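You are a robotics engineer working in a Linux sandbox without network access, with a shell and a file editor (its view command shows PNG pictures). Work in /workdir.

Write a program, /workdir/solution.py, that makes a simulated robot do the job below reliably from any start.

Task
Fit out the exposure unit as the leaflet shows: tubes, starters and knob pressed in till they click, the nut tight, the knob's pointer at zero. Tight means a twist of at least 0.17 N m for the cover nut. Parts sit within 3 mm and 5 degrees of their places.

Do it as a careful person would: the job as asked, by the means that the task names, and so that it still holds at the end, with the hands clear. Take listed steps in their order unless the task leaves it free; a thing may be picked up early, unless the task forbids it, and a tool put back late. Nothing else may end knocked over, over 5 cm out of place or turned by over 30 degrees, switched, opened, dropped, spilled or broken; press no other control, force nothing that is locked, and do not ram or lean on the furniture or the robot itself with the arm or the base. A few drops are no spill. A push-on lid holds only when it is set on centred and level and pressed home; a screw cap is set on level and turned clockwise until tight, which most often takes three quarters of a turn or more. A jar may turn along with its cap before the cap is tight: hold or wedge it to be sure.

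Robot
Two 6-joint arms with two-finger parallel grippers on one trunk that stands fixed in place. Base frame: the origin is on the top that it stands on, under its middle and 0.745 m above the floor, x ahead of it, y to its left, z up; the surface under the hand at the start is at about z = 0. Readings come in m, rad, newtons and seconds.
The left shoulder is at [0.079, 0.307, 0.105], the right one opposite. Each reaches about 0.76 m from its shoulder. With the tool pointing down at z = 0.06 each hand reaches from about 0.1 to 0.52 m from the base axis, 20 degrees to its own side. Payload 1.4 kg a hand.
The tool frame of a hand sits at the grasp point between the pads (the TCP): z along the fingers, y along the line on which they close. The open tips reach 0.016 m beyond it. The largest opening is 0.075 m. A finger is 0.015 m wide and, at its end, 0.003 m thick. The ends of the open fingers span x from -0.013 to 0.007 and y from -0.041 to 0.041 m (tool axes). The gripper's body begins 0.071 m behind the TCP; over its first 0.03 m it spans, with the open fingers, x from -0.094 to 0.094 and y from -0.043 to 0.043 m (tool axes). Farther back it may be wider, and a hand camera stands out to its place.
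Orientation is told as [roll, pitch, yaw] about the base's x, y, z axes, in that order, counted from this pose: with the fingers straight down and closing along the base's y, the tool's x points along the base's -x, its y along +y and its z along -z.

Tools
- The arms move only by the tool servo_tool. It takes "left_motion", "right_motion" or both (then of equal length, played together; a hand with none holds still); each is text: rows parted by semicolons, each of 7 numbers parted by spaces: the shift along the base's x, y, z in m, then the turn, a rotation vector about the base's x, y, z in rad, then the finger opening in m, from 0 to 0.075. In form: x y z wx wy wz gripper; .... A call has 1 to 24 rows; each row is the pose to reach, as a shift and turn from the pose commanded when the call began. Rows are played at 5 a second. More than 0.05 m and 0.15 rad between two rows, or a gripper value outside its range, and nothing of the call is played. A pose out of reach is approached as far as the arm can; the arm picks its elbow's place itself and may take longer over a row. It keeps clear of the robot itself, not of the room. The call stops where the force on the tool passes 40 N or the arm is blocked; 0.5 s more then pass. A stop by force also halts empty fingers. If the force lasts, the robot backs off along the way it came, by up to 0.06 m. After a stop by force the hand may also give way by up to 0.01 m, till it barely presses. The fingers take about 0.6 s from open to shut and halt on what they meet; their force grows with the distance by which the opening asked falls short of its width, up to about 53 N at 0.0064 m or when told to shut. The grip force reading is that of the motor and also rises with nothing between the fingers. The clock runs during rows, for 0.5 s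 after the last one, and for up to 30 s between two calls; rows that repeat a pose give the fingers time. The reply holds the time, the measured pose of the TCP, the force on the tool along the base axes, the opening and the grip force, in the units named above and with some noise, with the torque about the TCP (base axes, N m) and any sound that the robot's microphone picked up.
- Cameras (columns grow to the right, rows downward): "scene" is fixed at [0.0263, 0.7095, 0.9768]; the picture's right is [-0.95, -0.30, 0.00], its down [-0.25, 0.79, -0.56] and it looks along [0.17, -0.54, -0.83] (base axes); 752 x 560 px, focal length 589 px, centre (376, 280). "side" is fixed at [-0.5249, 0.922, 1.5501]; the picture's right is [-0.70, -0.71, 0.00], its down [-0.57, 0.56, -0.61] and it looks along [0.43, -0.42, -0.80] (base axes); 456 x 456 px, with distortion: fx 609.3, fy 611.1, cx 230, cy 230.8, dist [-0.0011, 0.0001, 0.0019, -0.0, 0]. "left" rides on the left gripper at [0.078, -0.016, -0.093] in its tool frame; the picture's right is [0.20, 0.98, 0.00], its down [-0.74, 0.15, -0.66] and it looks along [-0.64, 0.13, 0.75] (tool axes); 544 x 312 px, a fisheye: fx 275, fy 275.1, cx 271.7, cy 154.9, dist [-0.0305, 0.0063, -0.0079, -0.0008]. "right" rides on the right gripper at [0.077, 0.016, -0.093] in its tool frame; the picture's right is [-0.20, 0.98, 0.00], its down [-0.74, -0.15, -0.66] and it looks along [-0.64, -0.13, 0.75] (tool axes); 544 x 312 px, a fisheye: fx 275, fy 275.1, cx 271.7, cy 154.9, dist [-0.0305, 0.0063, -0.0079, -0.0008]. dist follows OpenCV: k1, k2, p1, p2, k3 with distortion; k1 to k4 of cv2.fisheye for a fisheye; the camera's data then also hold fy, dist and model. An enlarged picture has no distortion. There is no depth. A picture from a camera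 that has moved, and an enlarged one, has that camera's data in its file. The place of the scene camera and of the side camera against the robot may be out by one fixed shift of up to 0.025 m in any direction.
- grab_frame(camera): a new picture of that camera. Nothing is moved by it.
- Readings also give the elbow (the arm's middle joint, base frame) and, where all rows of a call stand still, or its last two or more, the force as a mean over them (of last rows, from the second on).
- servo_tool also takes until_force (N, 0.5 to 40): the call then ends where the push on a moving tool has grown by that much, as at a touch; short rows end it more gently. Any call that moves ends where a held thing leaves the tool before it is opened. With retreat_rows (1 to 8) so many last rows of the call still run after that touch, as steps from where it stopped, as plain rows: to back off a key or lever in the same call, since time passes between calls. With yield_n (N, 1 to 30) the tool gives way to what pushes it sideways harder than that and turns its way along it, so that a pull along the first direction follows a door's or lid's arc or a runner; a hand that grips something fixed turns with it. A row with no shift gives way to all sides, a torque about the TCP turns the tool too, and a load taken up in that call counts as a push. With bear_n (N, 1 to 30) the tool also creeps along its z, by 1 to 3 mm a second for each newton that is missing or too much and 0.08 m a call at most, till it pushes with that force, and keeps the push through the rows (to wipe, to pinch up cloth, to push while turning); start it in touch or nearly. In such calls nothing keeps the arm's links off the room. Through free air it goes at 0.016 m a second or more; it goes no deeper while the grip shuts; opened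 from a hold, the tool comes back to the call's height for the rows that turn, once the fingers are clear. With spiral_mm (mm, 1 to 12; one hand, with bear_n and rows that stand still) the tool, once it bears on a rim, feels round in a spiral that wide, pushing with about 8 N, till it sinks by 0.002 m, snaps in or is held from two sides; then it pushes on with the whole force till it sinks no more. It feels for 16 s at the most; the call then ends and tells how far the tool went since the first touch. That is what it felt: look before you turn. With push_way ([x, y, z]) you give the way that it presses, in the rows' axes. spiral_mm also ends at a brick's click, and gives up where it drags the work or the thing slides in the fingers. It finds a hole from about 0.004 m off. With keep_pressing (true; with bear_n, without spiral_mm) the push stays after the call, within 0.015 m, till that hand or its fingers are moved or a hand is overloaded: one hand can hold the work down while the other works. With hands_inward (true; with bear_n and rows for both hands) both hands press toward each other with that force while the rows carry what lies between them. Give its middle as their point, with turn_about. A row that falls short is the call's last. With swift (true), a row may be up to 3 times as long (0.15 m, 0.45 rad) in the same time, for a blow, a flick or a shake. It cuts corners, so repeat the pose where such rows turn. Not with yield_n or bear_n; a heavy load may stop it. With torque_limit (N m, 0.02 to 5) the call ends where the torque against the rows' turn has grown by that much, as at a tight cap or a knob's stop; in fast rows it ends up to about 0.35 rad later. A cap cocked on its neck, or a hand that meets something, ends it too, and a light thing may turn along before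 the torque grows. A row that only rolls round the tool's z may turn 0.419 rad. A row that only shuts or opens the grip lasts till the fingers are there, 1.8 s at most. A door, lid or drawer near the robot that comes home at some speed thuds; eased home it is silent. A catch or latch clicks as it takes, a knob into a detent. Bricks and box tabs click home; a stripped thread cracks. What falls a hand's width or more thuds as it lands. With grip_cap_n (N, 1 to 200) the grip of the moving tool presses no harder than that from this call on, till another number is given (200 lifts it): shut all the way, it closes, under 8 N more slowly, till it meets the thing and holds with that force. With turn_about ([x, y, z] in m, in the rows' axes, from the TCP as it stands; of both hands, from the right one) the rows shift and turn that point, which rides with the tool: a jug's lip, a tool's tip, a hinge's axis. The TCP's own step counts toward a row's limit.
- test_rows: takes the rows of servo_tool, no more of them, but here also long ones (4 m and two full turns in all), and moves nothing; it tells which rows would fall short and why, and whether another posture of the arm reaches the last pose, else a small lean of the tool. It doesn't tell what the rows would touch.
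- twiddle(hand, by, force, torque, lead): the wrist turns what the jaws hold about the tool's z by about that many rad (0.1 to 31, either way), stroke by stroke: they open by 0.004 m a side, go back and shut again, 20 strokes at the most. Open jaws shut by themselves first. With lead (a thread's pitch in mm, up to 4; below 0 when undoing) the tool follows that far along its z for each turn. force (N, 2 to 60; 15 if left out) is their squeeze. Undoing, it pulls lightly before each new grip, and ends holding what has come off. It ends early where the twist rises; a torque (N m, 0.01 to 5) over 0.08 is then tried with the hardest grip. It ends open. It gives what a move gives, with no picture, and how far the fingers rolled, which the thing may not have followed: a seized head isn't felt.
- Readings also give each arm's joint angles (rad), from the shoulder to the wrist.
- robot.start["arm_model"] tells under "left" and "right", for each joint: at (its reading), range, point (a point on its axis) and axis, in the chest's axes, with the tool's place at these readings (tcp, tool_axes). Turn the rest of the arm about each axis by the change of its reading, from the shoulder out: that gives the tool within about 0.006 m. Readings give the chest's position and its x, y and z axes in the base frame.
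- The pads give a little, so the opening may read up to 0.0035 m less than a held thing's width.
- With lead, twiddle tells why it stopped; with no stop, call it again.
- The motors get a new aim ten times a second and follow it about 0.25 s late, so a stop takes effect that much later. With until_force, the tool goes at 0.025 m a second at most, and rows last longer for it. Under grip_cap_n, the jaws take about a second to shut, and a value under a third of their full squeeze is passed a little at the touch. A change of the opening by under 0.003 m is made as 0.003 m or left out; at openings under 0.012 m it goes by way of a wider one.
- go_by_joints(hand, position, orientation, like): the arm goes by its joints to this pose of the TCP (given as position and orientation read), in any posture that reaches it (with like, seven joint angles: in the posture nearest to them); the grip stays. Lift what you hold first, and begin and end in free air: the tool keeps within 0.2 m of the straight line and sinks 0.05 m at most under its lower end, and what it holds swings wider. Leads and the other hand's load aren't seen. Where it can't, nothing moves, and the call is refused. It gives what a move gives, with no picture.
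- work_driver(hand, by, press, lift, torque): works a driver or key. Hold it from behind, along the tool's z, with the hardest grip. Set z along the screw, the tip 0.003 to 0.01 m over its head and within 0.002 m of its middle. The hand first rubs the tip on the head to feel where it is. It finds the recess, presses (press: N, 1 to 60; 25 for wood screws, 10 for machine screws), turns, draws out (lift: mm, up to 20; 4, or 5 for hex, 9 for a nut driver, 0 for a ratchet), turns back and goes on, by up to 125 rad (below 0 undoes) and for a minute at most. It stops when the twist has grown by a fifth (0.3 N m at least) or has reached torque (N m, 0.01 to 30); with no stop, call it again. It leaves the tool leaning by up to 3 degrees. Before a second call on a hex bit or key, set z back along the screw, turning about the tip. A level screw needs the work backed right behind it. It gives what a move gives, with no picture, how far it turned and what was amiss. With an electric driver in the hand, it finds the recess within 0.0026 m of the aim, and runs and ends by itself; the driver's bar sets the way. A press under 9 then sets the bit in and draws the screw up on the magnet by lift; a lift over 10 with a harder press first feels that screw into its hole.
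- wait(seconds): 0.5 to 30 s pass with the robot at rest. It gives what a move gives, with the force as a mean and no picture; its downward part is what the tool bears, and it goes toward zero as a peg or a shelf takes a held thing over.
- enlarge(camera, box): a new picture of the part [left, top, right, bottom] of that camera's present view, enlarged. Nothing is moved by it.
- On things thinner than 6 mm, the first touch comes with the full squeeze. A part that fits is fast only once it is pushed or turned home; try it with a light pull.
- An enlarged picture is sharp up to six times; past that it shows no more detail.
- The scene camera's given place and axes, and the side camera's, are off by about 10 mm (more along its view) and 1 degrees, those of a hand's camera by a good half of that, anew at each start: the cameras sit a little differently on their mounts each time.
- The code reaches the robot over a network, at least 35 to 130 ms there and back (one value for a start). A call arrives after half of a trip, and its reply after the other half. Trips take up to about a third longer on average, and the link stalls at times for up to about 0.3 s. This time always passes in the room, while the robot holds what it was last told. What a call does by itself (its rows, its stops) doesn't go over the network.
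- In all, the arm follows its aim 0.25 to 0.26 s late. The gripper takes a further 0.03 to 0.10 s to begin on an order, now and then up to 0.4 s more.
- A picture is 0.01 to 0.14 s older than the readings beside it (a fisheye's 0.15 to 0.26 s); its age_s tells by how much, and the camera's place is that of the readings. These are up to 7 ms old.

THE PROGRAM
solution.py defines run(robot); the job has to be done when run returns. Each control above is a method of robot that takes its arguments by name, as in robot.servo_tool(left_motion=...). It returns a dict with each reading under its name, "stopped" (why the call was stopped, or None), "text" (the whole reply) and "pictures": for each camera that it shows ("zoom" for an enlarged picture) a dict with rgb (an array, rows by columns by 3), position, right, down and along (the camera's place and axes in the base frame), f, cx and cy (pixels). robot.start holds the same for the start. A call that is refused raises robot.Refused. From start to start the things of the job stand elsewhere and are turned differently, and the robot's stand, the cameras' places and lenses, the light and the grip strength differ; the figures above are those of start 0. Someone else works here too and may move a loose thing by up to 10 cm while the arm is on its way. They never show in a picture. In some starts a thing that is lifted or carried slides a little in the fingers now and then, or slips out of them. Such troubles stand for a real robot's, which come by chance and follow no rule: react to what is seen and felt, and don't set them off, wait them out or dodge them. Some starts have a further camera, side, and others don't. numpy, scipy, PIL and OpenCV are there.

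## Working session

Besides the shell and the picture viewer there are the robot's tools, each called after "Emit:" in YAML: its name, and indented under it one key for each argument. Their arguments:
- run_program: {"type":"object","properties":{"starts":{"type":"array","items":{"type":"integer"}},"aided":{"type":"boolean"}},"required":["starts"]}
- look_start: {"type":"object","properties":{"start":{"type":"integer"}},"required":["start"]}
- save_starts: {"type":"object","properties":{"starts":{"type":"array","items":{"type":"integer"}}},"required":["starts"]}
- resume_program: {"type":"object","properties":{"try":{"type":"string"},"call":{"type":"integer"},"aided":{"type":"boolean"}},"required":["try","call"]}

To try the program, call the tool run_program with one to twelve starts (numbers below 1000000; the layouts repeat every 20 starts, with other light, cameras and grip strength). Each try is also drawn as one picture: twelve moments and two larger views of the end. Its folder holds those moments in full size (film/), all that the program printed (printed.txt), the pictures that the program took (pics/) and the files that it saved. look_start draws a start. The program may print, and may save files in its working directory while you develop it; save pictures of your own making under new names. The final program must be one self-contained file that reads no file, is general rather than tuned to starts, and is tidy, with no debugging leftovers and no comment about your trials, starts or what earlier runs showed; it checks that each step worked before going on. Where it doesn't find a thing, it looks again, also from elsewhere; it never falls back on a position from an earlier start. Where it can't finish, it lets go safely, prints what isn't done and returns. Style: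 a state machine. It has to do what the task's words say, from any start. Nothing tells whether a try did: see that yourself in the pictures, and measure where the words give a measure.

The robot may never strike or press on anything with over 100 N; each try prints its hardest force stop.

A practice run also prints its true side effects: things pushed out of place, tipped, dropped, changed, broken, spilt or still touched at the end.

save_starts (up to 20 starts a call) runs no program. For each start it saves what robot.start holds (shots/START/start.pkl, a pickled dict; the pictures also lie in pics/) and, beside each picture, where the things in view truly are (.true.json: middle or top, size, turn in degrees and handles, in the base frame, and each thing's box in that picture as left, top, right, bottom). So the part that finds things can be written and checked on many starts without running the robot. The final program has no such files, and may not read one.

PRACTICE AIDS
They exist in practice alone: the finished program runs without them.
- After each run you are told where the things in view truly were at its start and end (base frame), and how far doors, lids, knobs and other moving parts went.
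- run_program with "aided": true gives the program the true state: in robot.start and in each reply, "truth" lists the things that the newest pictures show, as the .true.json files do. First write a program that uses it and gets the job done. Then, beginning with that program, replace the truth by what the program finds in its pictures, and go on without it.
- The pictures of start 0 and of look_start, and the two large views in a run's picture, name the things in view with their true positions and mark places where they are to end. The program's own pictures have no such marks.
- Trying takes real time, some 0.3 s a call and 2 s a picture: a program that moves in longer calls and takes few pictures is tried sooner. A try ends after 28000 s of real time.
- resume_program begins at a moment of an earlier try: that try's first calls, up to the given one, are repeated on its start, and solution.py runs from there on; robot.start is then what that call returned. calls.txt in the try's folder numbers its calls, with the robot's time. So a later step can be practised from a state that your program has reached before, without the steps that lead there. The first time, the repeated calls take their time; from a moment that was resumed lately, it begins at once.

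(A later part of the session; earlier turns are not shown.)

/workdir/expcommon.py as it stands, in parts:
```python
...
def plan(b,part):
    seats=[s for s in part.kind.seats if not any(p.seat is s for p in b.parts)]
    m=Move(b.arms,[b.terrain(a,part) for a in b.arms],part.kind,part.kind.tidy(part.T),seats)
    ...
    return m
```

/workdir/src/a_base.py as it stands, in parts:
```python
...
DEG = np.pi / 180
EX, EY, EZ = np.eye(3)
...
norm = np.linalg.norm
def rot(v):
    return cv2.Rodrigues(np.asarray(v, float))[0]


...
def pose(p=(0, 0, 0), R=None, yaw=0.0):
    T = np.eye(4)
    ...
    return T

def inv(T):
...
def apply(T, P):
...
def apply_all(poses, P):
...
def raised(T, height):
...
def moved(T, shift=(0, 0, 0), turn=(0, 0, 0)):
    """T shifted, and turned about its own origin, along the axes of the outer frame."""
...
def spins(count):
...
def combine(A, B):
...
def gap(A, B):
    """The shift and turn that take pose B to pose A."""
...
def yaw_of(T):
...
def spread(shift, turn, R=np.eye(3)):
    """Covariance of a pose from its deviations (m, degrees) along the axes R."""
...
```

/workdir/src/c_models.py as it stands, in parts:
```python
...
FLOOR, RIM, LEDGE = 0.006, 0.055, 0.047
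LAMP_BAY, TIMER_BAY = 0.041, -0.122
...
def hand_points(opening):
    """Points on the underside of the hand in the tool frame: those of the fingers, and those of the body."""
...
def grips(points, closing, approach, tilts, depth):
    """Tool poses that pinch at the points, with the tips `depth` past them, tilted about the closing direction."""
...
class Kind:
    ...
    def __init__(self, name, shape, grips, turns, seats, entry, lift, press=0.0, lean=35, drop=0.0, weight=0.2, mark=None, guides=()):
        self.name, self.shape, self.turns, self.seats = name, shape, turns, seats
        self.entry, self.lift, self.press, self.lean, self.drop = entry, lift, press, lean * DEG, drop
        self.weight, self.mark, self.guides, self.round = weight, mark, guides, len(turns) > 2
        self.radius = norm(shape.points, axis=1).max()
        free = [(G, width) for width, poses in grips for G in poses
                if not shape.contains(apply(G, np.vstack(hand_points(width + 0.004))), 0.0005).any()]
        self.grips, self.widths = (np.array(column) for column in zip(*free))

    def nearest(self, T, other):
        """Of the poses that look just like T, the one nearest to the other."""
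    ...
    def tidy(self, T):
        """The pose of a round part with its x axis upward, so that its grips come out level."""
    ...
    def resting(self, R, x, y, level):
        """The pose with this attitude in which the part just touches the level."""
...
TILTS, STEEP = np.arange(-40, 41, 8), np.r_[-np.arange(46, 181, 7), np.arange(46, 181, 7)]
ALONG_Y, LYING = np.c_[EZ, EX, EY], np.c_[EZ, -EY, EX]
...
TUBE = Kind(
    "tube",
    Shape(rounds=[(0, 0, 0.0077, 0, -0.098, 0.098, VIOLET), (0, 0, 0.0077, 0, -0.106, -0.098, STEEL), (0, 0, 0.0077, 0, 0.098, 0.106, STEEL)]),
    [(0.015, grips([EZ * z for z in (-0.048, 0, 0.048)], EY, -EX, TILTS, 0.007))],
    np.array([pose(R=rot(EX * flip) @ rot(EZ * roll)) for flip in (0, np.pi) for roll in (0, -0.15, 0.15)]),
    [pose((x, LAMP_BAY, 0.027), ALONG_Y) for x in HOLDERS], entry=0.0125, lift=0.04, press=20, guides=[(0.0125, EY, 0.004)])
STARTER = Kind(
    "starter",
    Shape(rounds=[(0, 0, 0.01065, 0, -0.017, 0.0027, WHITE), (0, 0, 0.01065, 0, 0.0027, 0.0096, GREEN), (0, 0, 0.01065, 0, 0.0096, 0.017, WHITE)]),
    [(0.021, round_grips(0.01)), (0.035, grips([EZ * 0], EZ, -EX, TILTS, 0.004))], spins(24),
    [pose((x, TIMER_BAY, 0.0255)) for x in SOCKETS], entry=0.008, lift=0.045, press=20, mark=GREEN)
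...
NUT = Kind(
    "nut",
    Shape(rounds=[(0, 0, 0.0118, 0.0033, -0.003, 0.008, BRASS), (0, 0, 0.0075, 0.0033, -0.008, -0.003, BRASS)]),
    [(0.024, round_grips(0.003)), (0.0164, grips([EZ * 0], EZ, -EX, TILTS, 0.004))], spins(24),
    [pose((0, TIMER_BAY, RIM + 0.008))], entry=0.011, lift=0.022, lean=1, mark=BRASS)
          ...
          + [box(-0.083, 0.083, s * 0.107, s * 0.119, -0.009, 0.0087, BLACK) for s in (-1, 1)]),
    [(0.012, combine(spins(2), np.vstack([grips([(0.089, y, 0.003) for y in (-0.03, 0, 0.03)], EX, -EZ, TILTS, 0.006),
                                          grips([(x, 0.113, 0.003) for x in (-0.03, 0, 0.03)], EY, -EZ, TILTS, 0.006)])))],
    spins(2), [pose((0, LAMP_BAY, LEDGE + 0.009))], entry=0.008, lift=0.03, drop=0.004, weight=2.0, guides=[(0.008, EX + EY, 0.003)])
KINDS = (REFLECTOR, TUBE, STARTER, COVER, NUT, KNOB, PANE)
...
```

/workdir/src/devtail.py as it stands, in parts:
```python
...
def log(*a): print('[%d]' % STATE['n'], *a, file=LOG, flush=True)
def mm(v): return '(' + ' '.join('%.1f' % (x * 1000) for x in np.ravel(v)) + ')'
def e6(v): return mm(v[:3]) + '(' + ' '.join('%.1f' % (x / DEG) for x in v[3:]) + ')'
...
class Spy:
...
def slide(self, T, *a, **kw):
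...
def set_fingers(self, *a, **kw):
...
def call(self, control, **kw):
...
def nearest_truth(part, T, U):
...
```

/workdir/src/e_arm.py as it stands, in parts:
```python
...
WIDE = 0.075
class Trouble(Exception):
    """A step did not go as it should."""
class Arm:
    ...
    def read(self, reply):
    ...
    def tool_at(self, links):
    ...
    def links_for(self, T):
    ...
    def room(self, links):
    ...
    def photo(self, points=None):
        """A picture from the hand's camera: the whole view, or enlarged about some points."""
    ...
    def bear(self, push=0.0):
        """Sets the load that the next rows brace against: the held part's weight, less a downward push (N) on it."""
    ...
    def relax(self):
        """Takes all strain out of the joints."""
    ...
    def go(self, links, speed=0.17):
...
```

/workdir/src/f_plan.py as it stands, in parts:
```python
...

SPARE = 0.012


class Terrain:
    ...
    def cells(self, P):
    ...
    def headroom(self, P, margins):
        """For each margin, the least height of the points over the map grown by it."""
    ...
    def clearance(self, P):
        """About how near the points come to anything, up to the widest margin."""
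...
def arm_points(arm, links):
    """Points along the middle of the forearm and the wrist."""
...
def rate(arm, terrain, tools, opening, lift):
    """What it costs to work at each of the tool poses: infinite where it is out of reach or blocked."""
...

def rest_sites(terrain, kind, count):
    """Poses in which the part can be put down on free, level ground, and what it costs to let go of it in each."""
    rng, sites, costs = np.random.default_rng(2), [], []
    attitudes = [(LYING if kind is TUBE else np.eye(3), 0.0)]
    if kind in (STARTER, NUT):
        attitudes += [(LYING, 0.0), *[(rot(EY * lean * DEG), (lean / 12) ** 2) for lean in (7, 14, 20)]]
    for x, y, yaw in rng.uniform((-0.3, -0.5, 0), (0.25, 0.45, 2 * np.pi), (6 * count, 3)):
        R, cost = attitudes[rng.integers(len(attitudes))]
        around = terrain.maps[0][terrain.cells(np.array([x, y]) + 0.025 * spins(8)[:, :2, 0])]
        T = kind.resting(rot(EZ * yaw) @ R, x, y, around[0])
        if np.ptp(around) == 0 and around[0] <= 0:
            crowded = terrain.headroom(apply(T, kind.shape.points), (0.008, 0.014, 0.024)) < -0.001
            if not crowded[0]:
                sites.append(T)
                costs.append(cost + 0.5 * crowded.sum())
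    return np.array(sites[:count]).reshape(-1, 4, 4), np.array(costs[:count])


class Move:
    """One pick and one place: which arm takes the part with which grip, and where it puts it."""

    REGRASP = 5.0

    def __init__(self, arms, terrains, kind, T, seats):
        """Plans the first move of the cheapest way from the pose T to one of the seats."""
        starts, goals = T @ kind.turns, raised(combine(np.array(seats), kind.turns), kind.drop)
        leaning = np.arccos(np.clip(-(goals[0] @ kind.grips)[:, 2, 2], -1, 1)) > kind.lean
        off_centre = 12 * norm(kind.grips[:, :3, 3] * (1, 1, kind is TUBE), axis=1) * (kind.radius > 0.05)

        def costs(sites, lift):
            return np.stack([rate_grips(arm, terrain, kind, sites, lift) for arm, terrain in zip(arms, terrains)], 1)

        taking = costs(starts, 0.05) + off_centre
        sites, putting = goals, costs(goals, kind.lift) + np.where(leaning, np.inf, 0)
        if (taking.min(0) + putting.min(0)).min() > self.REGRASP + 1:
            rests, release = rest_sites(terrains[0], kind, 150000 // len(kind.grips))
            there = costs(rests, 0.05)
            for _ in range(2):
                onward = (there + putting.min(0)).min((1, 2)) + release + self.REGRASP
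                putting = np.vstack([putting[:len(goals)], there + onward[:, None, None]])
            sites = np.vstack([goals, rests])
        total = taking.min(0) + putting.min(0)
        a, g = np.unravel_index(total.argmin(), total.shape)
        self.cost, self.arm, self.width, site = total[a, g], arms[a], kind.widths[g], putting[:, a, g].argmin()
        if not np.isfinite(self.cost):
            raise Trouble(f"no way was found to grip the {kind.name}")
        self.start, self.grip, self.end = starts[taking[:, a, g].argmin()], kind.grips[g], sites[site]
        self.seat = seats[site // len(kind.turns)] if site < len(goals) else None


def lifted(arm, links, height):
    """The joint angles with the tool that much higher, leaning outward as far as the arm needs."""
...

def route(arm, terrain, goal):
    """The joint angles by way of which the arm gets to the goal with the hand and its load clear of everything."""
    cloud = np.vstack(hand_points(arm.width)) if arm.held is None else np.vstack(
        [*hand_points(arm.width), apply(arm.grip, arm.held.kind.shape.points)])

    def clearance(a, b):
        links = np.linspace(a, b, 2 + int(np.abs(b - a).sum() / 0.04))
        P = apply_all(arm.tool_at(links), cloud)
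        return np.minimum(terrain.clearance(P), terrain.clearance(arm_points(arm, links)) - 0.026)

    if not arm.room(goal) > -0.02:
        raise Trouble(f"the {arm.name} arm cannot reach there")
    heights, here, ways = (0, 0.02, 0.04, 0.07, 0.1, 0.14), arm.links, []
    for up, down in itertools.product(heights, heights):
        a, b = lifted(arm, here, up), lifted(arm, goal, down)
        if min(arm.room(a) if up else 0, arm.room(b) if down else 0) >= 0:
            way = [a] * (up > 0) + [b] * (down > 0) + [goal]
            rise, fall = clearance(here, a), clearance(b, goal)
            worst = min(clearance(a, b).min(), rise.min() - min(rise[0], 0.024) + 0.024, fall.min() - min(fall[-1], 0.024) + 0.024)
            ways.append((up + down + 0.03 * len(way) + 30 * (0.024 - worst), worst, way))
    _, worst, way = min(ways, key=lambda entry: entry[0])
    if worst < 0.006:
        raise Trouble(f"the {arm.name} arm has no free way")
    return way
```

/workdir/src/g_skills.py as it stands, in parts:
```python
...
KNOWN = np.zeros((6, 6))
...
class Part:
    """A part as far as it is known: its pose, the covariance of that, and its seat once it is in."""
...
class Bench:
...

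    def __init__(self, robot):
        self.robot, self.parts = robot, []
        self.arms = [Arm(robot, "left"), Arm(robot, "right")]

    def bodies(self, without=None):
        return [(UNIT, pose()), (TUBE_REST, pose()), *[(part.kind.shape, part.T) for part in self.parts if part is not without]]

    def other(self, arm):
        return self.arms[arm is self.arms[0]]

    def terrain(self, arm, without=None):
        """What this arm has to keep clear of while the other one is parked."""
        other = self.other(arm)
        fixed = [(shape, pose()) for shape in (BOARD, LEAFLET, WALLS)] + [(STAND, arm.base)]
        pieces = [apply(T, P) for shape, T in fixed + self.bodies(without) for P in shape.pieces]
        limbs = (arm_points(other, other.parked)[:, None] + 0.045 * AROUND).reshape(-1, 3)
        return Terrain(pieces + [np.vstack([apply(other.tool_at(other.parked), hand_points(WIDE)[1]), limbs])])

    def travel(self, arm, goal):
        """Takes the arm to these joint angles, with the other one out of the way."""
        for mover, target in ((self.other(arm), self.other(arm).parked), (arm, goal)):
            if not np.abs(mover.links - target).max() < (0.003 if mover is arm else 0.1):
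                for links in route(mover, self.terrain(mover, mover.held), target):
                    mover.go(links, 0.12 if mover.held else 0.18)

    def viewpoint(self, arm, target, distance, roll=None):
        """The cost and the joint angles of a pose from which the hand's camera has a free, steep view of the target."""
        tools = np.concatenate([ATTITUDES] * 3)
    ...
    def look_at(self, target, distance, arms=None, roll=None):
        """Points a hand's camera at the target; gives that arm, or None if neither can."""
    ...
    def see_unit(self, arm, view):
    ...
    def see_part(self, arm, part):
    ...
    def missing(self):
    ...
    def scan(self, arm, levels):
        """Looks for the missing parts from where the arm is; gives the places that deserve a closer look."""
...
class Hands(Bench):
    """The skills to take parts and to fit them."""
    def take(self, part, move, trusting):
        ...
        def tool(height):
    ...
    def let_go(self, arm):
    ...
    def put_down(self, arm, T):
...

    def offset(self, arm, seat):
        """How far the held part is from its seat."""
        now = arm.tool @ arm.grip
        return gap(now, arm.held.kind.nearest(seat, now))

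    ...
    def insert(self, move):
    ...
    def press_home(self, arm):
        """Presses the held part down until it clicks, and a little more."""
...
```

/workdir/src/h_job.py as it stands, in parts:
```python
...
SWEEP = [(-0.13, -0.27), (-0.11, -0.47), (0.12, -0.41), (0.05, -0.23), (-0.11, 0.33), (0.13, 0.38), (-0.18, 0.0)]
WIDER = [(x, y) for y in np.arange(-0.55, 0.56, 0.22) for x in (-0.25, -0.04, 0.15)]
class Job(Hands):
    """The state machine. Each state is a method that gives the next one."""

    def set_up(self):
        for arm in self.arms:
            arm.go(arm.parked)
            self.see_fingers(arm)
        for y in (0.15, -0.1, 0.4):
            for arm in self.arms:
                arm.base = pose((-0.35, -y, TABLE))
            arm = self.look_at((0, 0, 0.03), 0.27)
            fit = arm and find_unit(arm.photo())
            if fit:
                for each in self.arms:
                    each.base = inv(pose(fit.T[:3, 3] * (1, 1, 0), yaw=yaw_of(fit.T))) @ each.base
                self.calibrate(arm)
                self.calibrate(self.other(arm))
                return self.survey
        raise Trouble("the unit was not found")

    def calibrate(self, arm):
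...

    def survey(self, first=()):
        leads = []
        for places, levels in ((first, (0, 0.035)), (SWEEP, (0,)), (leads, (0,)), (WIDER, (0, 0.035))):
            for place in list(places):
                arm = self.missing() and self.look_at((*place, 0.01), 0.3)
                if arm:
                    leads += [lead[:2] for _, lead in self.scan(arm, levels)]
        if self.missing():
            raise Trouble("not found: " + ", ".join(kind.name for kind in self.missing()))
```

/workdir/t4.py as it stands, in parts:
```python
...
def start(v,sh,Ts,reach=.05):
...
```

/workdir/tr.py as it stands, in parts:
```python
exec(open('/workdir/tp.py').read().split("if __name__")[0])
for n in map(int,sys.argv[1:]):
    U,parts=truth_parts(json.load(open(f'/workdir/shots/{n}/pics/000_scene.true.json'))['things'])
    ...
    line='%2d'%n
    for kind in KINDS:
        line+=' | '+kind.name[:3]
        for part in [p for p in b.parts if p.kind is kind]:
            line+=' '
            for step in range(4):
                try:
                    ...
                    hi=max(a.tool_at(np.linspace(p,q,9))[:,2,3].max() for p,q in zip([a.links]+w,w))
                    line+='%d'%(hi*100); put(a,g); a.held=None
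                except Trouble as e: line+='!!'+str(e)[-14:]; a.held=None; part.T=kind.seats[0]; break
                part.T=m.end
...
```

```bash
cd /workdir; python3 - <<'EOF'
p='/workdir/src/f_plan.py'; s=open(p).read()
a=s.index('def rest_sites'); b=s.index('class Move:')
s=s[:a]+'''def rest_sites(terrain, kind, count):
    """Poses in which the part can be put down on free ground, and what it costs to let go of it in each."""
    attitudes = [(LYING if kind is TUBE else np.eye(3), 0.0)]
    if kind in (STARTER, NUT):
        attitudes += [(LYING, 0.0), *[(rot(EY * lean * DEG), (lean / 12) ** 2) for lean in (7, 14, 20)]]
    samples = CHANCE.uniform((-0.3, -0.5, 0), (0.25, 0.45, 2 * np.pi), (5 * count, 3))
    chosen = CHANCE.integers(len(attitudes), size=len(samples))
    lying = np.array([kind.resting(R, 0, 0, 0) for R, _ in attitudes])[chosen]
    sites = np.array([pose((x, y, 0), yaw=yaw) for x, y, yaw in samples]) @ lying
    around = terrain.maps[0][terrain.cells(sites[:, None, :2, 3] + 0.025 * spins(8)[:, :2, 0])]
    level = terrain.maps[0.004][terrain.cells(apply_all(sites, kind.cloud))].max(1)
    sites[:, 2, 3] += level
    uneven = around.min(1) < level
    crowded = terrain.headroom(apply_all(sites, kind.cloud), (0.008, 0.014, 0.024)) < -0.001
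    free = (level <= 0) & ~crowded[0] & (~uneven | (kind.weight > 1))
    costs = np.array([cost for _, cost in attitudes])[chosen] + 0.5 * crowded.sum(0) + uneven
    return sites[free][:count], costs[free][:count]


'''+s[b:]
a=s.index('def route')
s=s[:a]+'''def route(arm, terrain, goal):
    """The joint angles by way of which the arm gets to the goal, low and with the hand and its load clear of all."""
    if not arm.room(goal) > -0.02:
        raise Trouble(f"the {arm.name} arm cannot reach there")
    fingers, body = hand_points(arm.width)
    cloud = np.vstack([fingers[::3], body, *([apply(arm.grip, arm.held.kind.cloud)] if arm.held else [])])

    def leg(a, b, upright=False):
        """The cost of going from a to b; straight up from a, it only has to get no nearer to things than it is."""
        links = np.linspace(a, b, 2 + int(np.abs(b - a).sum() / 0.05))
        P = apply_all(arm.tool_at(links), cloud)
        clear = np.minimum(terrain.clearance(P), terrain.clearance(arm_points(arm, links)) - 0.026)
        worst = clear.min() + upright * max(0.024 - clear[0], 0)
        length = norm(np.diff(P, axis=0), axis=2).mean(1).sum()
        risk = np.interp(worst, (0.0039, 0.008, 0.014, 0.024), (4, 0.8, 0.2, 0), left=np.inf)
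        return (length + 0.05) * (1 + 3 * P[..., 2].mean() * bool(arm.held)) + risk

    def rises(links):
        steps = [lifted(arm, links, height) for height in (0.015, 0.03, 0.05, 0.08, 0.12)]
        return [(0.0, [links]), *[(leg(links, up, True), [links, up]) for up in steps if arm.room(up) >= 0]]

    starts, ends = rises(arm.links), rises(goal)
    ways = [(c + leg(a[-1], b[-1]) + d, a + b[::-1]) for (c, a), (d, b) in itertools.product(starts, ends)]
    direct = norm(gap(arm.tool_at(goal), arm.tool)[:3]) + 0.1 * np.abs(goal - arm.links).sum()
    for count in (60, 200) if min(cost for cost, _ in ways) > 2 * direct + 0.3 else ():
        between = arm.tool_at(arm.links + CHANCE.uniform(0.1, 0.9, (6 * count, 1)) * (goal - arm.links))
        nudges = CHANCE.normal((0, 0, 0.04, 0, 0, 0), (0.06, 0.06, 0.03, 0.1, 0.1, 0.25), (6 * count, 6))
        vias = arm.links_for(np.array([moved(T, nudge[:3], nudge[3:]) for T, nudge in zip(between, nudges)]))
        vias = vias[arm.room(vias) > 0.03]
        for via in vias[terrain.clearance(apply_all(arm.tool_at(vias), cloud)) > 0.013][:count]:
            (c, a), (d, b) = (min(((cost + leg(way[-1], via), way) for cost, way in side), key=lambda entry: entry[0])
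                              for side in (starts, ends))
            ways.append((c + d, a + [via] + b[::-1]))
        if min(cost for cost, _ in ways) < 3:
            break
    cost, way = min(ways, key=lambda entry: entry[0])
    if not np.isfinite(cost):
        raise Trouble(f"the {arm.name} arm has no free way")
    return way[1:]
'''
s=s.replace("SPARE = 0.012\n","SPARE = 0.012\nCHANCE = np.random.default_rng(2)\n")
s=s.replace("* (kind.radius > 0.05)\n","* (kind.radius > 0.05)\n")
open(p,'w').write(s)
p='/workdir/src/c_models.py'; s=open(p).read()
s=s.replace('''        self.radius = norm(shape.points, axis=1).max()
''','''        self.radius = norm(shape.points, axis=1).max()
        self.cloud = shape.points[np.unique(np.round(shape.points / min(self.radius / 4, 0.008)), axis=0, return_index=True)[1]]
''')
open(p,'w').write(s)
p='/workdir/tr.py'; s=open(p).read()
s=s.replace("for kind in KINDS:\n","for kind in KINDS:\n        if kind in SKIP:\n            for part,s in zip([p for p in b.parts if p.kind is kind],kind.seats): part.T=s; part.seat=s\n            continue\n")
s=s.replace("for n in map","SKIP=[STARTER,TUBE] if os.environ.get('BIG') else []\nfor n in map")
s=s.replace("line+='%d'%(hi*100);","line+='%d/%d/%.0f'%(hi*100,len(w),1000*min(b.terrain(a,part).clearance(apply_all(a.tool_at(np.linspace(p,q,20)),apply(a.grip,kind.cloud))).min() for p,q in zip([a.links]+w,w)));")
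open(p,'w').write(s)
EOF
export BIG=1; time (python3 tr.py 0 1 2 3 4 5 6 7 8 9 > /tmp/o1 2>&1 & python3 tr.py 10 11 12 13 14 15 16 17 18 19 > /tmp/o2 2>&1; wait; cat /tmp/o1 /tmp/o2)
```

```text
 0 | ref R13/2/21 | tim R11/3/8 | nut R14/3/11 | kno R12/2/15 | pan L14/3/22
 1 | ref R15/3/21 | tim R11/3/8 | nut R12/3/11 | kno R11/3/15 | pan L21/3/14
 2 | ref R13/3/8L11/2/8 | tim R11/3/8 | nut L17/2/11 | kno R12/2/15 | pan L12/3/14
 3 | ref L21/3/8 | tim L12/3/8 | nut R5/1/30R6/1/20L14/2/11 | kno L11/2/15 | pan L12/2/22
 4 | ref R13/2/4L21/3/8 | tim L12/3/19 | nut L12/3/11 | kno R12/1/15 | pan L9/2/-15
 5 | ref R8/2/14L11/3/18 | tim L12/3/8 | nut R5/1/24R7/2/24L12/2/11 | kno L11/2/15 | pan L!!as no free way
 6 | ref R7/2/8L16/3/14 | tim L12/3/8 | nut L12/2/11 | kno L11/2/15 | pan L14/3/22
 7 | ref R15/2/21 | tim R11/3/8 | nut R12/3/11 | kno R11/2/15 | pan L12/2/22
 8 | ref R13/3/14L11/2/14 | tim R11/3/8 | nut L17/2/11 | kno R12/2/15 | pan L21/3/14
 9 | ref R12/2/21 | tim R11/3/8 | nut R12/3/11 | kno R11/2/15 | pan L12/2/14
10 | ref R14/4/21 | tim R11/3/8 | nut R12/3/11 | kno R11/2/15 | pan L16/2/22
11 | ref R7/2/8L18/2/8 | tim L12/3/8 | nut L12/3/11 | kno L17/2/15 | pan L!!as no free way
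12 | ref R17/3/14 | tim R11/3/8 | nut R14/3/11 | kno R10/2/8R13/2/15 | pan L12/3/22
13 | ref R16/3/21 | tim R11/3/8 | nut R14/3/11 | kno R11/3/14 | pan L15/3/22
14 | ref R15/2/21 | tim R11/3/8 | nut R12/2/11 | kno R10/1/15 | pan L14/2/22
15 | ref R6/1/24L14/3/14 | tim L12/3/8 | nut R5/1/30L17/3/24L12/3/11 | kno L11/2/15 | pan L10/2/-15
16 | ref R10/2/14L12/3/18 | tim L12/3/8 | nut L12/3/11 | kno R11/2/15 | pan L19/3/14
17 | ref R13/3/17L11/3/21 | tim L12/3/8 | nut L12/2/11 | kno L11/2/15 | pan L10/2/-15
18 | ref R13/4/18 | tim R11/3/8 | nut R14/3/11 | kno R11/2/15 | pan L12/3/-15
19 | ref R13/2/14L21/3/14 | tim L13/3/19 | nut R!!as no free way | kno L15/2/15 | pan L14/2/22
real	1m28.363s
user	2m48.199s
sys	0m4.070s
```

```bash
cd /workdir; sed -e "s/except Trouble as e: line+=/except Trouble as e: dbg(a,b,part,g,m); line+=/" tr.py > /tmp/tr2.py; python3 - <<'EOF'
s=open('/tmp/tr2.py').read()
s=s.replace("SKIP=","""def dbg(a,b,part,g,m):
    ter=b.terrain(a,a.held); f,bd=hand_points(a.width)
    print(part.kind.name,'held',a.held is not None,'start',m.start[:3,3],yaw_of(m.start),'end',m.end[:3,3],'grip',m.grip[:3,3])
    for nm,q in (('here',a.links),('goal',g)):
        print(nm,q)
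        for h in (0,.015,.03,.05,.08,.12):
            u=lifted(a,q,h) if h else q; T=a.tool_at(u)
            print('  ',h,'room %.2f'%a.room(u),'fing %.3f body %.3f part %.3f arm %.3f'%(ter.clearance(apply(T,f)),ter.clearance(apply(T,bd)),ter.clearance(apply(T@a.grip,part.kind.cloud)) if a.held else 9,ter.clearance(arm_points(a,u))),T[:3,2])
SKIP=""")
open('/tmp/tr2.py','w').write(s)
EOF
BIG=1 python3 /tmp/tr2.py 5 19
```

```text
pane held True start [0.154 0.397 0.009] -0.2792526803190926 end [-0.1548 -0.3198  0.009 ] grip [-0.089  -0.0053  0.0115]
here [-0.7056  0.7692  1.0232  0.8692  1.8682  0.5127]
   0 room 0.47 fing 0.044 body 0.050 part 0.024 arm 0.050 [ 0.1461  0.5094 -0.8481]
   0.015 room 0.40 fing 0.050 body 0.050 part 0.024 arm 0.050 [ 0.1461  0.5094 -0.8481]
   0.03 room 0.32 fing 0.050 body 0.050 part 0.024 arm 0.050 [ 0.1461  0.5094 -0.8481]
   0.05 room 0.19 fing 0.050 body 0.050 part 0.024 arm 0.050 [ 0.1461  0.5094 -0.8481]
   0.08 room 0.42 fing 0.050 body 0.050 part 0.024 arm 0.050 [ 0.2326  0.5831 -0.7784]
   0.12 room 0.11 fing 0.050 body 0.050 part 0.024 arm 0.050 [ 0.2326  0.5831 -0.7784]
goal [ 0.9025  0.5193  1.4572  0.792   1.145  -0.8122]
   0 room 0.64 fing 0.034 body 0.024 part 0.024 arm 0.050 [-0.1185 -0.5165 -0.848 ]
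   0.015 room 0.64 fing 0.049 body 0.039 part 0.024 arm 0.050 [-0.1185 -0.5165 -0.848 ]
   0.03 room 0.64 fing 0.050 body 0.050 part 0.024 arm 0.050 [-0.1185 -0.5165 -0.848 ]
   0.05 room 0.56 fing 0.050 body 0.050 part 0.024 arm 0.050 [-0.1185 -0.5165 -0.848 ]
   0.08 room 0.43 fing 0.050 body 0.050 part 0.024 arm 0.050 [-0.1185 -0.5165 -0.848 ]
   0.12 room 0.24 fing 0.050 body 0.050 part 0.024 arm 0.050 [-0.1185 -0.5165 -0.848 ]
 5 | ref R8/2/14L21/3/8 | tim L12/3/8 | nut R8/3/18R7/2/24L12/3/11 | kno L11/2/15 | pan L!!as no free way
19 | ref R10/2/24L21/3/14 | tim L13/3/19 | nut R6/1/24R16/2/24L12/3/11 | kno L15/2/15 | pan L16/2/22
```

```bash
cd /workdir; python3 - <<'EOF'
p='/workdir/src/c_models.py'; s=open(p).read()
a=s.index("    [(0.012, combine(spins(2), np.vstack("); b=s.index("    spins(2), [pose((0, LAMP_BAY, LEDGE + 0.009))]")
s=s[:a]+'''    [(0.012, combine(spins(2), grips([(*middle + along * np.cross(across, EZ)[:2], 0.003 + abs(tilt) * 7e-5)], across, -EZ, [tilt], 0.006)))
     for middle, across in (((0.089, 0), EX), ((0, 0.113), EY)) for along in (-0.03, 0, 0.03) for tilt in TILTS],
'''+s[b:]
s=s.replace("entry=0.008, lift=0.03, drop=0.004, weight=2.0,","entry=0.008, lift=0.03, lean=41, drop=0.004, weight=2.0,")
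open(p,'w').write(s)
p='/workdir/src/f_plan.py'; s=open(p).read()
s=s.replace('''    def __init__(self, arms, terrains, kind, T, seats):
        """Plans the first move of the cheapest way from the pose T to one of the seats."""''','''    def __init__(self, arms, terrains, kind, T, seats, whim=0.0):
        """Plans the first move of the cheapest way from the pose T to one of the seats; whim varies the grip."""''')
s=s.replace("taking = costs(starts, 0.05) + off_centre\n","taking = costs(starts, 0.05) + off_centre + whim * CHANCE.random((len(arms), len(kind.grips)))\n")
s=s.replace('''            there = costs(rests, 0.05)
''','''            release += 2 * norm(rests[:, :3, 3] - T[:3, 3], axis=1)
            there = costs(rests, 0.05)
''')
open(p,'w').write(s)
p='/workdir/src/h_job.py'; s=open(p).read()
s=s.replace('''    def set_up(self):''','''    def __init__(self, robot):
        super().__init__(robot)
        self.part = self.move = self.lost = None
        self.setbacks, self.ready = [], False

    def run(self):
        state = self.set_up
        while state:
            try:
                state = state()
            except (Trouble, self.robot.Refused) as trouble:
                print(f"Setback: {trouble}.")
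                self.setbacks.append(self.next_kind())
                state = self.recover if len(self.setbacks) < 30 else None
        self.report()

    def next_kind(self):
        return next((kind for kind in KINDS if self.free_seats(kind)), None)

    def free_seats(self, kind):
        return [seat for seat in kind.seats if not any(part.seat is seat for part in self.parts)]

    def report(self):
        undone = [f"{kind.name} ({len(self.free_seats(kind))})" for kind in KINDS if self.free_seats(kind)]
        print("Not fitted: " + ", ".join(undone) if undone else "The exposure unit is fitted out.")

    def set_up(self):''')
s=s.replace('''                self.calibrate(self.other(arm))
''','''                self.calibrate(self.other(arm))
                self.ready = True
''')
a=s.index("    def survey(")
s=s[:a]+'''    def survey(self):
        """Looks for the missing parts: first where one was lost, then all over the table."""
        leads, near = [], [] if self.lost is None else [self.lost[:2, 3]]
        wider = sorted(WIDER, key=lambda place: norm(place - near[0])) if near else WIDER
        for places, levels in ((near, (0, 0.035)), (leads, (0,)), (() if near else SWEEP, (0,)), (leads, (0,)), (wider, (0, 0.035)), (leads, (0,))):
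            for place in list(places)[-20:]:
                arm = self.missing() and self.look_at((*place, 0.01), 0.3)
                if arm:
                    leads += [lead[:2] for _, lead in self.scan(arm, levels)]
        return self.choose

    def choose(self):
        """Takes up the next step of the leaflet, with the part of its kind that is easiest to fit."""
        kind, plans, self.part = self.next_kind(), [], None
        if kind is None:
            return self.finish
        for part in sorted((p for p in self.parts if p.kind is kind and p.seat is None), key=lambda p: -p.T[2, 2]):
            terrains = [self.terrain(arm, part) for arm in self.arms]
            move = Move(self.arms, terrains, kind, kind.tidy(part.T), self.free_seats(kind), min(self.setbacks.count(kind), 2))
            plans.append((move.cost, move, part))
            if move.cost < 4:
                break
        if not plans:
            raise Trouble(f"no {kind.name} was found")
        cost, self.move, self.part = min(plans, key=lambda plan: plan[0])
        if not np.isfinite(cost):
            raise Trouble(f"no way was found to grip the {kind.name}")
        return self.fetch

    def fetch(self):
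        confirmed = self.lost is not None and norm(self.part.T[:3, 3] - self.lost[:3, 3]) < 0.008
        self.lost = None
        self.take(self.part, self.move, trusting=confirmed)
        return self.shift if self.move.seat is None else self.seat

    def shift(self):
        """Puts the part where it can be gripped better."""
        self.put_down(self.move.arm, self.move.end)
        return self.choose

    def seat(self):
        arm, kind = self.move.arm, self.part.kind
        for _ in range(4):
            height = self.insert(self.move)[2]
            if height < min(kind.entry - 0.003, kind.drop + 0.007):
                return self.tighten if kind is NUT else self.press if kind.press else self.release
            arm.relax()
            arm.slide(raised(arm.tool, kind.lift - height), 0.04)
        raise Trouble(f"the {kind.name} does not go in")

    def press(self):
        if not self.press_home(self.move.arm):
            raise Trouble(f"the {self.part.kind.name} did not click")
        return self.release

    def tighten(self):
        arm = self.move.arm
        for _ in range(2):
            arm.call("twiddle", hand=arm.name, by=12, lead=1.0, torque=0.25)
        arm.aim, arm.brace = arm.q.copy(), np.zeros(6)
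        return self.release

    def release(self):
        self.let_go(self.move.arm)
        return self.check

    def check(self):
        """Makes sure by eye that the part sits in its seat."""
        part, arm, seat = self.part, self.move.arm, raised(self.move.end, -self.part.kind.drop)
        for attempt in range(2):
            if attempt:
                self.look_at(seat[:3, 3], 0.2 + part.kind.radius / 2, [arm])
            part.T, part.cov = part.kind.nearest(seat, part.T), spread(0.003, 3)
            if self.see_unit(arm, arm.photo()) and self.see_part(arm, part):
                off = gap(part.T, part.kind.nearest(seat, part.T))
                if norm(off[:3]) < 0.0025 and norm(off[3:]) < 3.5 * DEG:
                    part.T, part.seat = part.kind.nearest(seat, part.T), self.move.seat
                    return self.choose
        raise Trouble(f"the {part.kind.name} does not sit in its place")

    def recover(self):
        """Frees the hands, and looks anew for the part that gave trouble."""
        for arm in self.arms:
            self.clear(arm)
        if self.setbacks.count(self.next_kind()) > 5:
            return self.finish
        if self.part in self.parts and self.part.seat is None:
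            self.parts.remove(self.part)
            self.lost = self.part.T
        return self.survey if self.ready else self.set_up

    def finish(self):
        for arm in self.arms:
            self.travel(arm, arm.parked)


def run(robot):
    Job(robot).run()
'''
open(p,'w').write(s)
p='/workdir/src/f_plan.py'; s=open(p).read()
s=s.replace('''        if not np.isfinite(self.cost):
            raise Trouble(f"no way was found to grip the {kind.name}")
''','')
open(p,'w').write(s)
p='/workdir/src/g_skills.py'; s=open(p).read()
s=s.replace('''    def offset(self, arm, seat):''','''    def clear(self, arm):
        """After a mishap: puts down what the hand still holds, or else opens it, and lifts it clear."""
        if arm.held and arm.width > 0.001:
            kind, terrain = arm.held.kind, self.terrain(arm, arm.held)
            sites, cost = rest_sites(terrain, kind, 3000)
            sites = np.array([T @ turn for T in sites for turn in kind.turns[::4]])
            cost = np.repeat(cost, len(kind.turns[::4])) + rate(arm, terrain, sites @ inv(arm.grip), arm.width + SPARE, 0.03)
            cost += 8 * norm(sites[:, :3, 3] - arm.tool[:3, 3], axis=1) + CHANCE.random(len(cost))
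            arm.bear()
            if np.isfinite(cost.min()):
                return self.put_down(arm, sites[cost.argmin()])
        if arm.held:
            self.let_go(arm)
        elif arm.opening < WIDE:
            arm.set_fingers(min(arm.width + SPARE, WIDE))
            arm.go(lifted(arm, arm.links, 0.03), 0.06)

    def offset(self, arm, seat):''')
open(p,'w').write(s)
p='/workdir/src/devtail.py'; s=open(p).read()
s+='''
def traced(cls, name, after=None):
    f = getattr(cls, name)
    def g(self, *a, **kw):
        r = f(self, *a, **kw)
        after(self, r, *a, **kw); return r
    setattr(cls, name, g)
def truth_all(): return STATE['truth'] or []
def tru(self, part, T=None):
    return nearest_truth(part, part.T if T is None else T, STATE['U']) if 'U' in STATE else ''
def held_off(a):
    j = STATE['job']
    if not (a.held and j.move and j.move.seat is not None): return ''
    return e6(j.offset(a, raised(j.move.end, -a.held.kind.drop)))
traced(Arm, 'grope', lambda a, r, *_: log('  GROPE', held_off(a), 'F', a.force))
traced(Arm, 'feel', lambda a, r, *_: log('  FEEL', held_off(a), 'F', a.force))
traced(Arm, 'push', lambda a, r, f: log('  PUSH', f, held_off(a), 'F', a.force))
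traced(Hands, 'check_hold', lambda j, r, a, *_: log('  HOLD', held_off(a), 'grip', e6(gap(inv(j.move.grip @ a.grip), pose())), tru(j, a.held, a.tool @ a.grip)))
traced(Bench, 'note', lambda j, r, a, k, fit: r and log(' NOTE', k.name, mm(j.parts[-1].T[:3, 3]), 'up %.2f' % j.parts[-1].T[2, 2], 'sup %.2f' % fit.support, tru(j, j.parts[-1])))
traced(Bench, 'look_at', lambda j, r, t, *a, **k: log(' LOOK', mm(t), r and r.name))
def state_log(name):
    f = getattr(Job, name)
    def g(self):
        STATE['job'] = self; m = self.move
        log('STATE', name, 't %.0f cpu %.0f' % (STATE['t'], time.process_time()), *([self.part.kind.name, m.arm.name, 'cost %.1f' % m.cost, mm(m.start[:3, 3]), '->', mm(m.end[:3, 3]), 'grip', mm(m.grip[:3, 3]), 'z', (m.end @ m.grip)[:3, 2]] if name == 'fetch' else []))
        try: r = f(self)
        except Exception as e:
            log('TROUBLE', repr(e))
            if not isinstance(e, (Trouble, self.robot.Refused)): log(traceback.format_exc())
            raise
        finally:
            if name == 'check': log(' RESULT', self.part.kind.name, tru(self, self.part, raised(m.end, -self.part.kind.drop)))
        return r
    setattr(Job, name, g)
for _n in ('set_up', 'survey', 'choose', 'fetch', 'shift', 'seat', 'press', 'tighten', 'release', 'check', 'recover', 'finish'): state_log(_n)
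def run(robot):
    th = robot.start.get('truth')
    if th: STATE['U'] = np.array([t for t in th if t['name'] == 'exposure unit'][0]['centre']) * (1, 1, 0) + (0, 0, 0.009)
    Job(Spy(robot)).run()
    print('calls', STATE['n'], 't %.0f cpu %.0f' % (STATE['t'], time.process_time()))
'''
open(p,'w').write(s)
EOF
cat > expC.py <<'EOF'
# experiment: no retries after trouble; go on with the next part; deliberate offsets for some starters
def recover(self):
    log('STATE recover')
    for arm in self.arms:
        try: self.clear(arm)
        except Trouble as e: log('TROUBLE in clear', e); arm.held = None; arm.bear(); arm.set_fingers(min(arm.width + 0.012, WIDE))
    kind = self.next_kind()
    if not self.ready: return None
    if self.setbacks.count(kind) > 1 or 'sit in its' in STATE.get('why', ''):
        p = self.part or Part(kind, kind.seats[0], KNOWN)
        if p not in self.parts: self.parts.append(p)
        p.seat = self.free_seats(kind)[0] if self.part is None or self.move.seat is None else self.move.seat; log('SKIP', kind.name); return self.choose
    if self.part in self.parts and self.part.seat is None: self.parts.remove(self.part); self.lost = self.part.T
    return self.survey
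Job.recover = recover
_T = Trouble.__init__
def _ti(self, why): _T(self, why); STATE['why'] = why
Trouble.__init__ = _ti
_lu = Hands.line_up
def line_up(self, move, seat):
    k = move.arm.held.kind
    if k is STARTER and len(self.free_seats(k)) in (1, 3) and STATE.get('offd') is not move:
        STATE['offd'] = move; a = CHANCE.uniform(0, 6.28); seat = moved(seat, 0.0018 * np.array([np.cos(a), np.sin(a), 0])); log('  OFFSET')
    _lu(self, move, seat)
Hands.line_up = line_up
EOF
BIG=1 python3 tr.py 5 11; ./build.sh expC.py
```

```text
 5 | ref R8/2/12L11/3/14 | tim L12/3/8 | nut R8/3/18R6/1/24L12/3/11 | kno L11/2/15 | pan L14/2/22
11 | ref R8/2/8L21/3/14 | tim L12/3/8 | nut L12/3/11 | kno L17/2/15 | pan L11/4/22
1781 solution.py
```

Emit:
run_program:
  starts: [0,9,16]
  aided: true

```text
start 0: the program ran to its end; ended at 1559 s after 672 calls; force stops 0; side effects: none; picture: runs/010_start0/film.png
truly, at the start (base frame, m): reflector middle [0.472, -0.3, 0.021], turned -106.0 degrees; timer cover middle [0.39, -0.117, 0.022], turned -90.0 degrees; framed pane middle [0.506, 0.464, 0.018], turned -87.0 degrees; cover nut middle [0.177, -0.223, 0.017], turned 39.0 degrees; timer knob middle [0.198, -0.288, 0.018], turned -22.0 degrees; ultraviolet tube middle [0.166, 0.425, 0.028], turned -90.0 degrees; lamp starter middle [0.289, -0.208, 0.02], turned -168.0 degrees; ultraviolet tube middle [0.202, 0.425, 0.028], turned -90.0 degrees; lamp starter middle [0.245, -0.229, 0.027], turned -90.0 degrees; ultraviolet tube middle [0.238, 0.425, 0.028], turned -90.0 degrees; lamp starter middle [0.248, -0.268, 0.02], turned -114.0 degrees; ultraviolet tube middle [0.274, 0.425, 0.028], turned -90.0 degrees; lamp starter middle [0.233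, -0.361, 0.02], turned 162.0 degrees; tube rest middle [0.22, 0.425, 0.018], turned -90.0 degrees; exposure unit job board middle [0.42, 0.1, 0.005], turned -90.0 degrees; exposure unit middle [0.33, 0.1, 0.042], turned -90.0 degrees
truly, at the end (base frame, m): reflector middle [0.328, 0.141, 0.027], turned -91.0 degrees; timer cover middle [0.327, -0.023, 0.069], turned -91.0 degrees; framed pane middle [0.328, 0.141, 0.065], turned 89.0 degrees; cover nut middle [0.177, -0.223, 0.017], turned 39.0 degrees; timer knob middle [0.198, -0.288, 0.018], turned -22.0 degrees; ultraviolet tube middle [0.168, 0.425, 0.028], turned -90.0 degrees; lamp starter middle [0.302, -0.023, 0.035], turned -152.0 degrees; ultraviolet tube middle [0.204, 0.425, 0.028], turned -90.0 degrees; lamp starter middle [0.35, -0.024, 0.035], turned -68.0 degrees; ultraviolet tube middle [0.358, 0.139, 0.037], turned 89.0 degrees; lamp starter middle [0.406, -0.191, 0.027], turned 153.0 degrees; ultraviolet tube middle [0.3, 0.14, 0.037], turned 89.0 degrees; lamp starter middle [0.187, -0.08, 0.027], turned -159.0 degrees; tube rest middle [0.222, 0.425, 0.018], turned -90.0 degrees; exposure unit middle [0.328, 0.099, 0.042], turned -91.0 degrees; exposure unit job board middle [0.42, 0.1, 0.005], turned -90.0 degrees
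Setback: the left arm cannot reach there.
Setback: the tube does not sit in its place.
Setback: the left arm cannot reach there.
Setback: the left arm cannot reach there.
Setback: the right arm was stopped: stopped in row 3 (right hand): the arm was blocked (hand on something outside); the commanded pose is now the measured one.
Setback: the starter has slipped in the fingers.
Setback: the right arm was stopped: stopped in row 3 (right hand): the arm was blocked; the commanded pose is now the measured one.
Setback: the timer cover does not sit in its place.
Setback: no way was found to grip the nut.
Setback: no way was found to grip the nut.
Setback: no way was found to grip the knob.
Setback: no way was found to grip the knob.
The exposure unit is fitted out.
calls 672 t 1559 cpu 287

start 9: the program ran to its end; ended at 1200 s after 585 calls; force stops 0; side effects: none; picture: runs/010_start9/film.png
truly, at the start (base frame, m): reflector middle [0.503, -0.334, 0.021], turned -97.0 degrees; timer cover middle [0.44, -0.167, 0.022], turned -90.0 degrees; framed pane middle [0.506, 0.451, 0.018], turned -166.0 degrees; cover nut middle [0.203, -0.161, 0.017], turned 140.0 degrees; timer knob middle [0.241, -0.295, 0.018], turned -145.0 degrees; ultraviolet tube middle [0.216, 0.375, 0.028], turned -90.0 degrees; lamp starter middle [0.26, -0.161, 0.02], turned -169.0 degrees; ultraviolet tube middle [0.252, 0.375, 0.028], turned -90.0 degrees; lamp starter middle [0.337, -0.241, 0.02], turned -154.0 degrees; ultraviolet tube middle [0.288, 0.375, 0.028], turned -90.0 degrees; lamp starter middle [0.295, -0.333, 0.027], turned -90.0 degrees; ultraviolet tube middle [0.324, 0.375, 0.028], turned -90.0 degrees; lamp starter middle [0.26, -0.38, 0.02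], turned 117.0 degrees; tube rest middle [0.27, 0.375, 0.018], turned -90.0 degrees; exposure unit middle [0.38, 0.05, 0.042], turned -90.0 degrees; exposure unit job board middle [0.47, 0.05, 0.005], turned -90.0 degrees
truly, at the end (base frame, m): reflector middle [0.381, 0.092, 0.027], turned -90.0 degrees; timer cover middle [0.38, -0.073, 0.069], turned -90.0 degrees; framed pane middle [0.38, 0.09, 0.065], turned 90.0 degrees; cover nut middle [0.203, -0.161, 0.017], turned 140.0 degrees; timer knob middle [0.241, -0.295, 0.018], turned -145.0 degrees; ultraviolet tube middle [0.351, 0.091, 0.037], turned 90.0 degrees; lamp starter middle [0.356, -0.072, 0.035], turned 121.0 degrees; ultraviolet tube middle [0.447, 0.091, 0.037], turned 90.0 degrees; lamp starter middle [0.449, -0.072, 0.035], turned -102.0 degrees; ultraviolet tube middle [0.313, 0.091, 0.037], turned 90.0 degrees; lamp starter middle [0.311, -0.072, 0.035], turned -89.0 degrees; ultraviolet tube middle [0.409, 0.091, 0.037], turned 90.0 degrees; lamp starter middle [0.213, -0.368, 0.02], turned -2.0 degrees; tube rest middle [0.269, 0.375, 0.018], turned -90.0 degrees; exposure unit middle [0.38, 0.05, 0.042], turned -90.0 degrees; exposure unit job board middle [0.47, 0.05, 0.005], turned -90.0 degrees
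Setback: the reflector is not where it was.
Setback: the left arm cannot reach there.
Setback: the tube does not sit in its place.
Setback: the tube does not sit in its place.
Setback: the tube does not sit in its place.
Setback: the starter has slipped in the fingers.
Setback: the starter has slipped in the fingers.
Setback: the timer cover does not go in.
Setback: the timer cover does not sit in its place.
Setback: no way was found to grip the nut.
Setback: no way was found to grip the nut.
Setback: no way was found to grip the knob.
Setback: no way was found to grip the knob.
The exposure unit is fitted out.
calls 585 t 1200 cpu 239

start 16: the program ran to its end; ended at 2134 s after 932 calls; force stops 2, the hardest at 40 N; side effects: none; picture: runs/010_start16/film.png
truly, at the start (base frame, m): reflector middle [0.483, -0.2, 0.021], turned 92.0 degrees; timer cover middle [0.44, 0.033, 0.022], turned -90.0 degrees; framed pane middle [0.515, 0.61, 0.018], turned -91.0 degrees; cover nut middle [0.216, -0.03, 0.017], turned -113.0 degrees; timer knob middle [0.208, -0.139, 0.018], turned 5.0 degrees; ultraviolet tube middle [0.216, 0.575, 0.028], turned -90.0 degrees; lamp starter middle [0.268, 0.006, 0.02], turned -144.0 degrees; ultraviolet tube middle [0.252, 0.575, 0.028], turned -90.0 degrees; lamp starter middle [0.295, -0.079, 0.027], turned -90.0 degrees; ultraviolet tube middle [0.288, 0.575, 0.028], turned -90.0 degrees; lamp starter middle [0.302, -0.117, 0.02], turned -149.0 degrees; ultraviolet tube middle [0.324, 0.575, 0.028], turned -90.0 degrees; lamp starter middle [0.288, -0.171, 0.02], turned 43.0 degrees; exposure unit middle [0.38, 0.25, 0.042], turned -90.0 degrees; exposure unit job board middle [0.47, 0.25, 0.005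], turned -90.0 degrees; exposure unit leaflet middle [0.651, 0.25, 0.142], turned -90.0 degrees
truly, at the end (base frame, m): reflector middle [0.38, 0.289, 0.027], turned 90.0 degrees; timer cover middle [0.403, -0.058, 0.022], turned -153.0 degrees; framed pane middle [0.381, 0.29, 0.065], turned -90.0 degrees; cover nut middle [0.382, 0.127, 0.078], turned -157.0 degrees; timer knob middle [0.236, 0.091, 0.018], turned -77.0 degrees; ultraviolet tube middle [0.216, 0.575, 0.028], turned -90.0 degrees; lamp starter middle [0.294, 0.039, 0.027], turned -63.0 degrees; ultraviolet tube middle [0.252, 0.575, 0.028], turned -90.0 degrees; lamp starter middle [0.33, -0.077, 0.02], turned -102.0 degrees; ultraviolet tube middle [0.23, 0.318, 0.017], turned -98.0 degrees; lamp starter middle [0.276, -0.099, 0.02], turned 45.0 degrees; ultraviolet tube middle [0.324, 0.575, 0.028], turned -90.0 degrees; lamp starter middle [0.406, 0.128, 0.035], turned 166.0 degrees; tube rest middle [0.27, 0.575, 0.018], turned -90.0 degrees; exposure unit middle [0.381, 0.249, 0.042], turned -90.0 degrees; exposure unit job board middle [0.471, 0.25, 0.005], turned -90.0 degrees
Setback: the left arm cannot reach there.
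Setback: the tube did not click.
Setback: the tube is not where it was.
Setback: the left arm cannot reach there.
Setback: the left arm cannot reach there.
Setback: the starter does not go in.
Setback: the left arm was stopped: stopped in row 6 (left hand): the force on the tool passed its limit at 40 N (the readings are from after the stop); the commanded pose is now the measured one.
Setback: the starter has slipped in the fingers.
Setback: no starter was found.
Setback: the timer cover does not go in.
Setback: the timer cover does not go in.
Setback: the nut does not sit in its place.
Setback: the knob has slipped in the fingers.
Setback: the knob did not click.
The exposure unit is fitted out.
calls 932 t 2134 cpu 318
```

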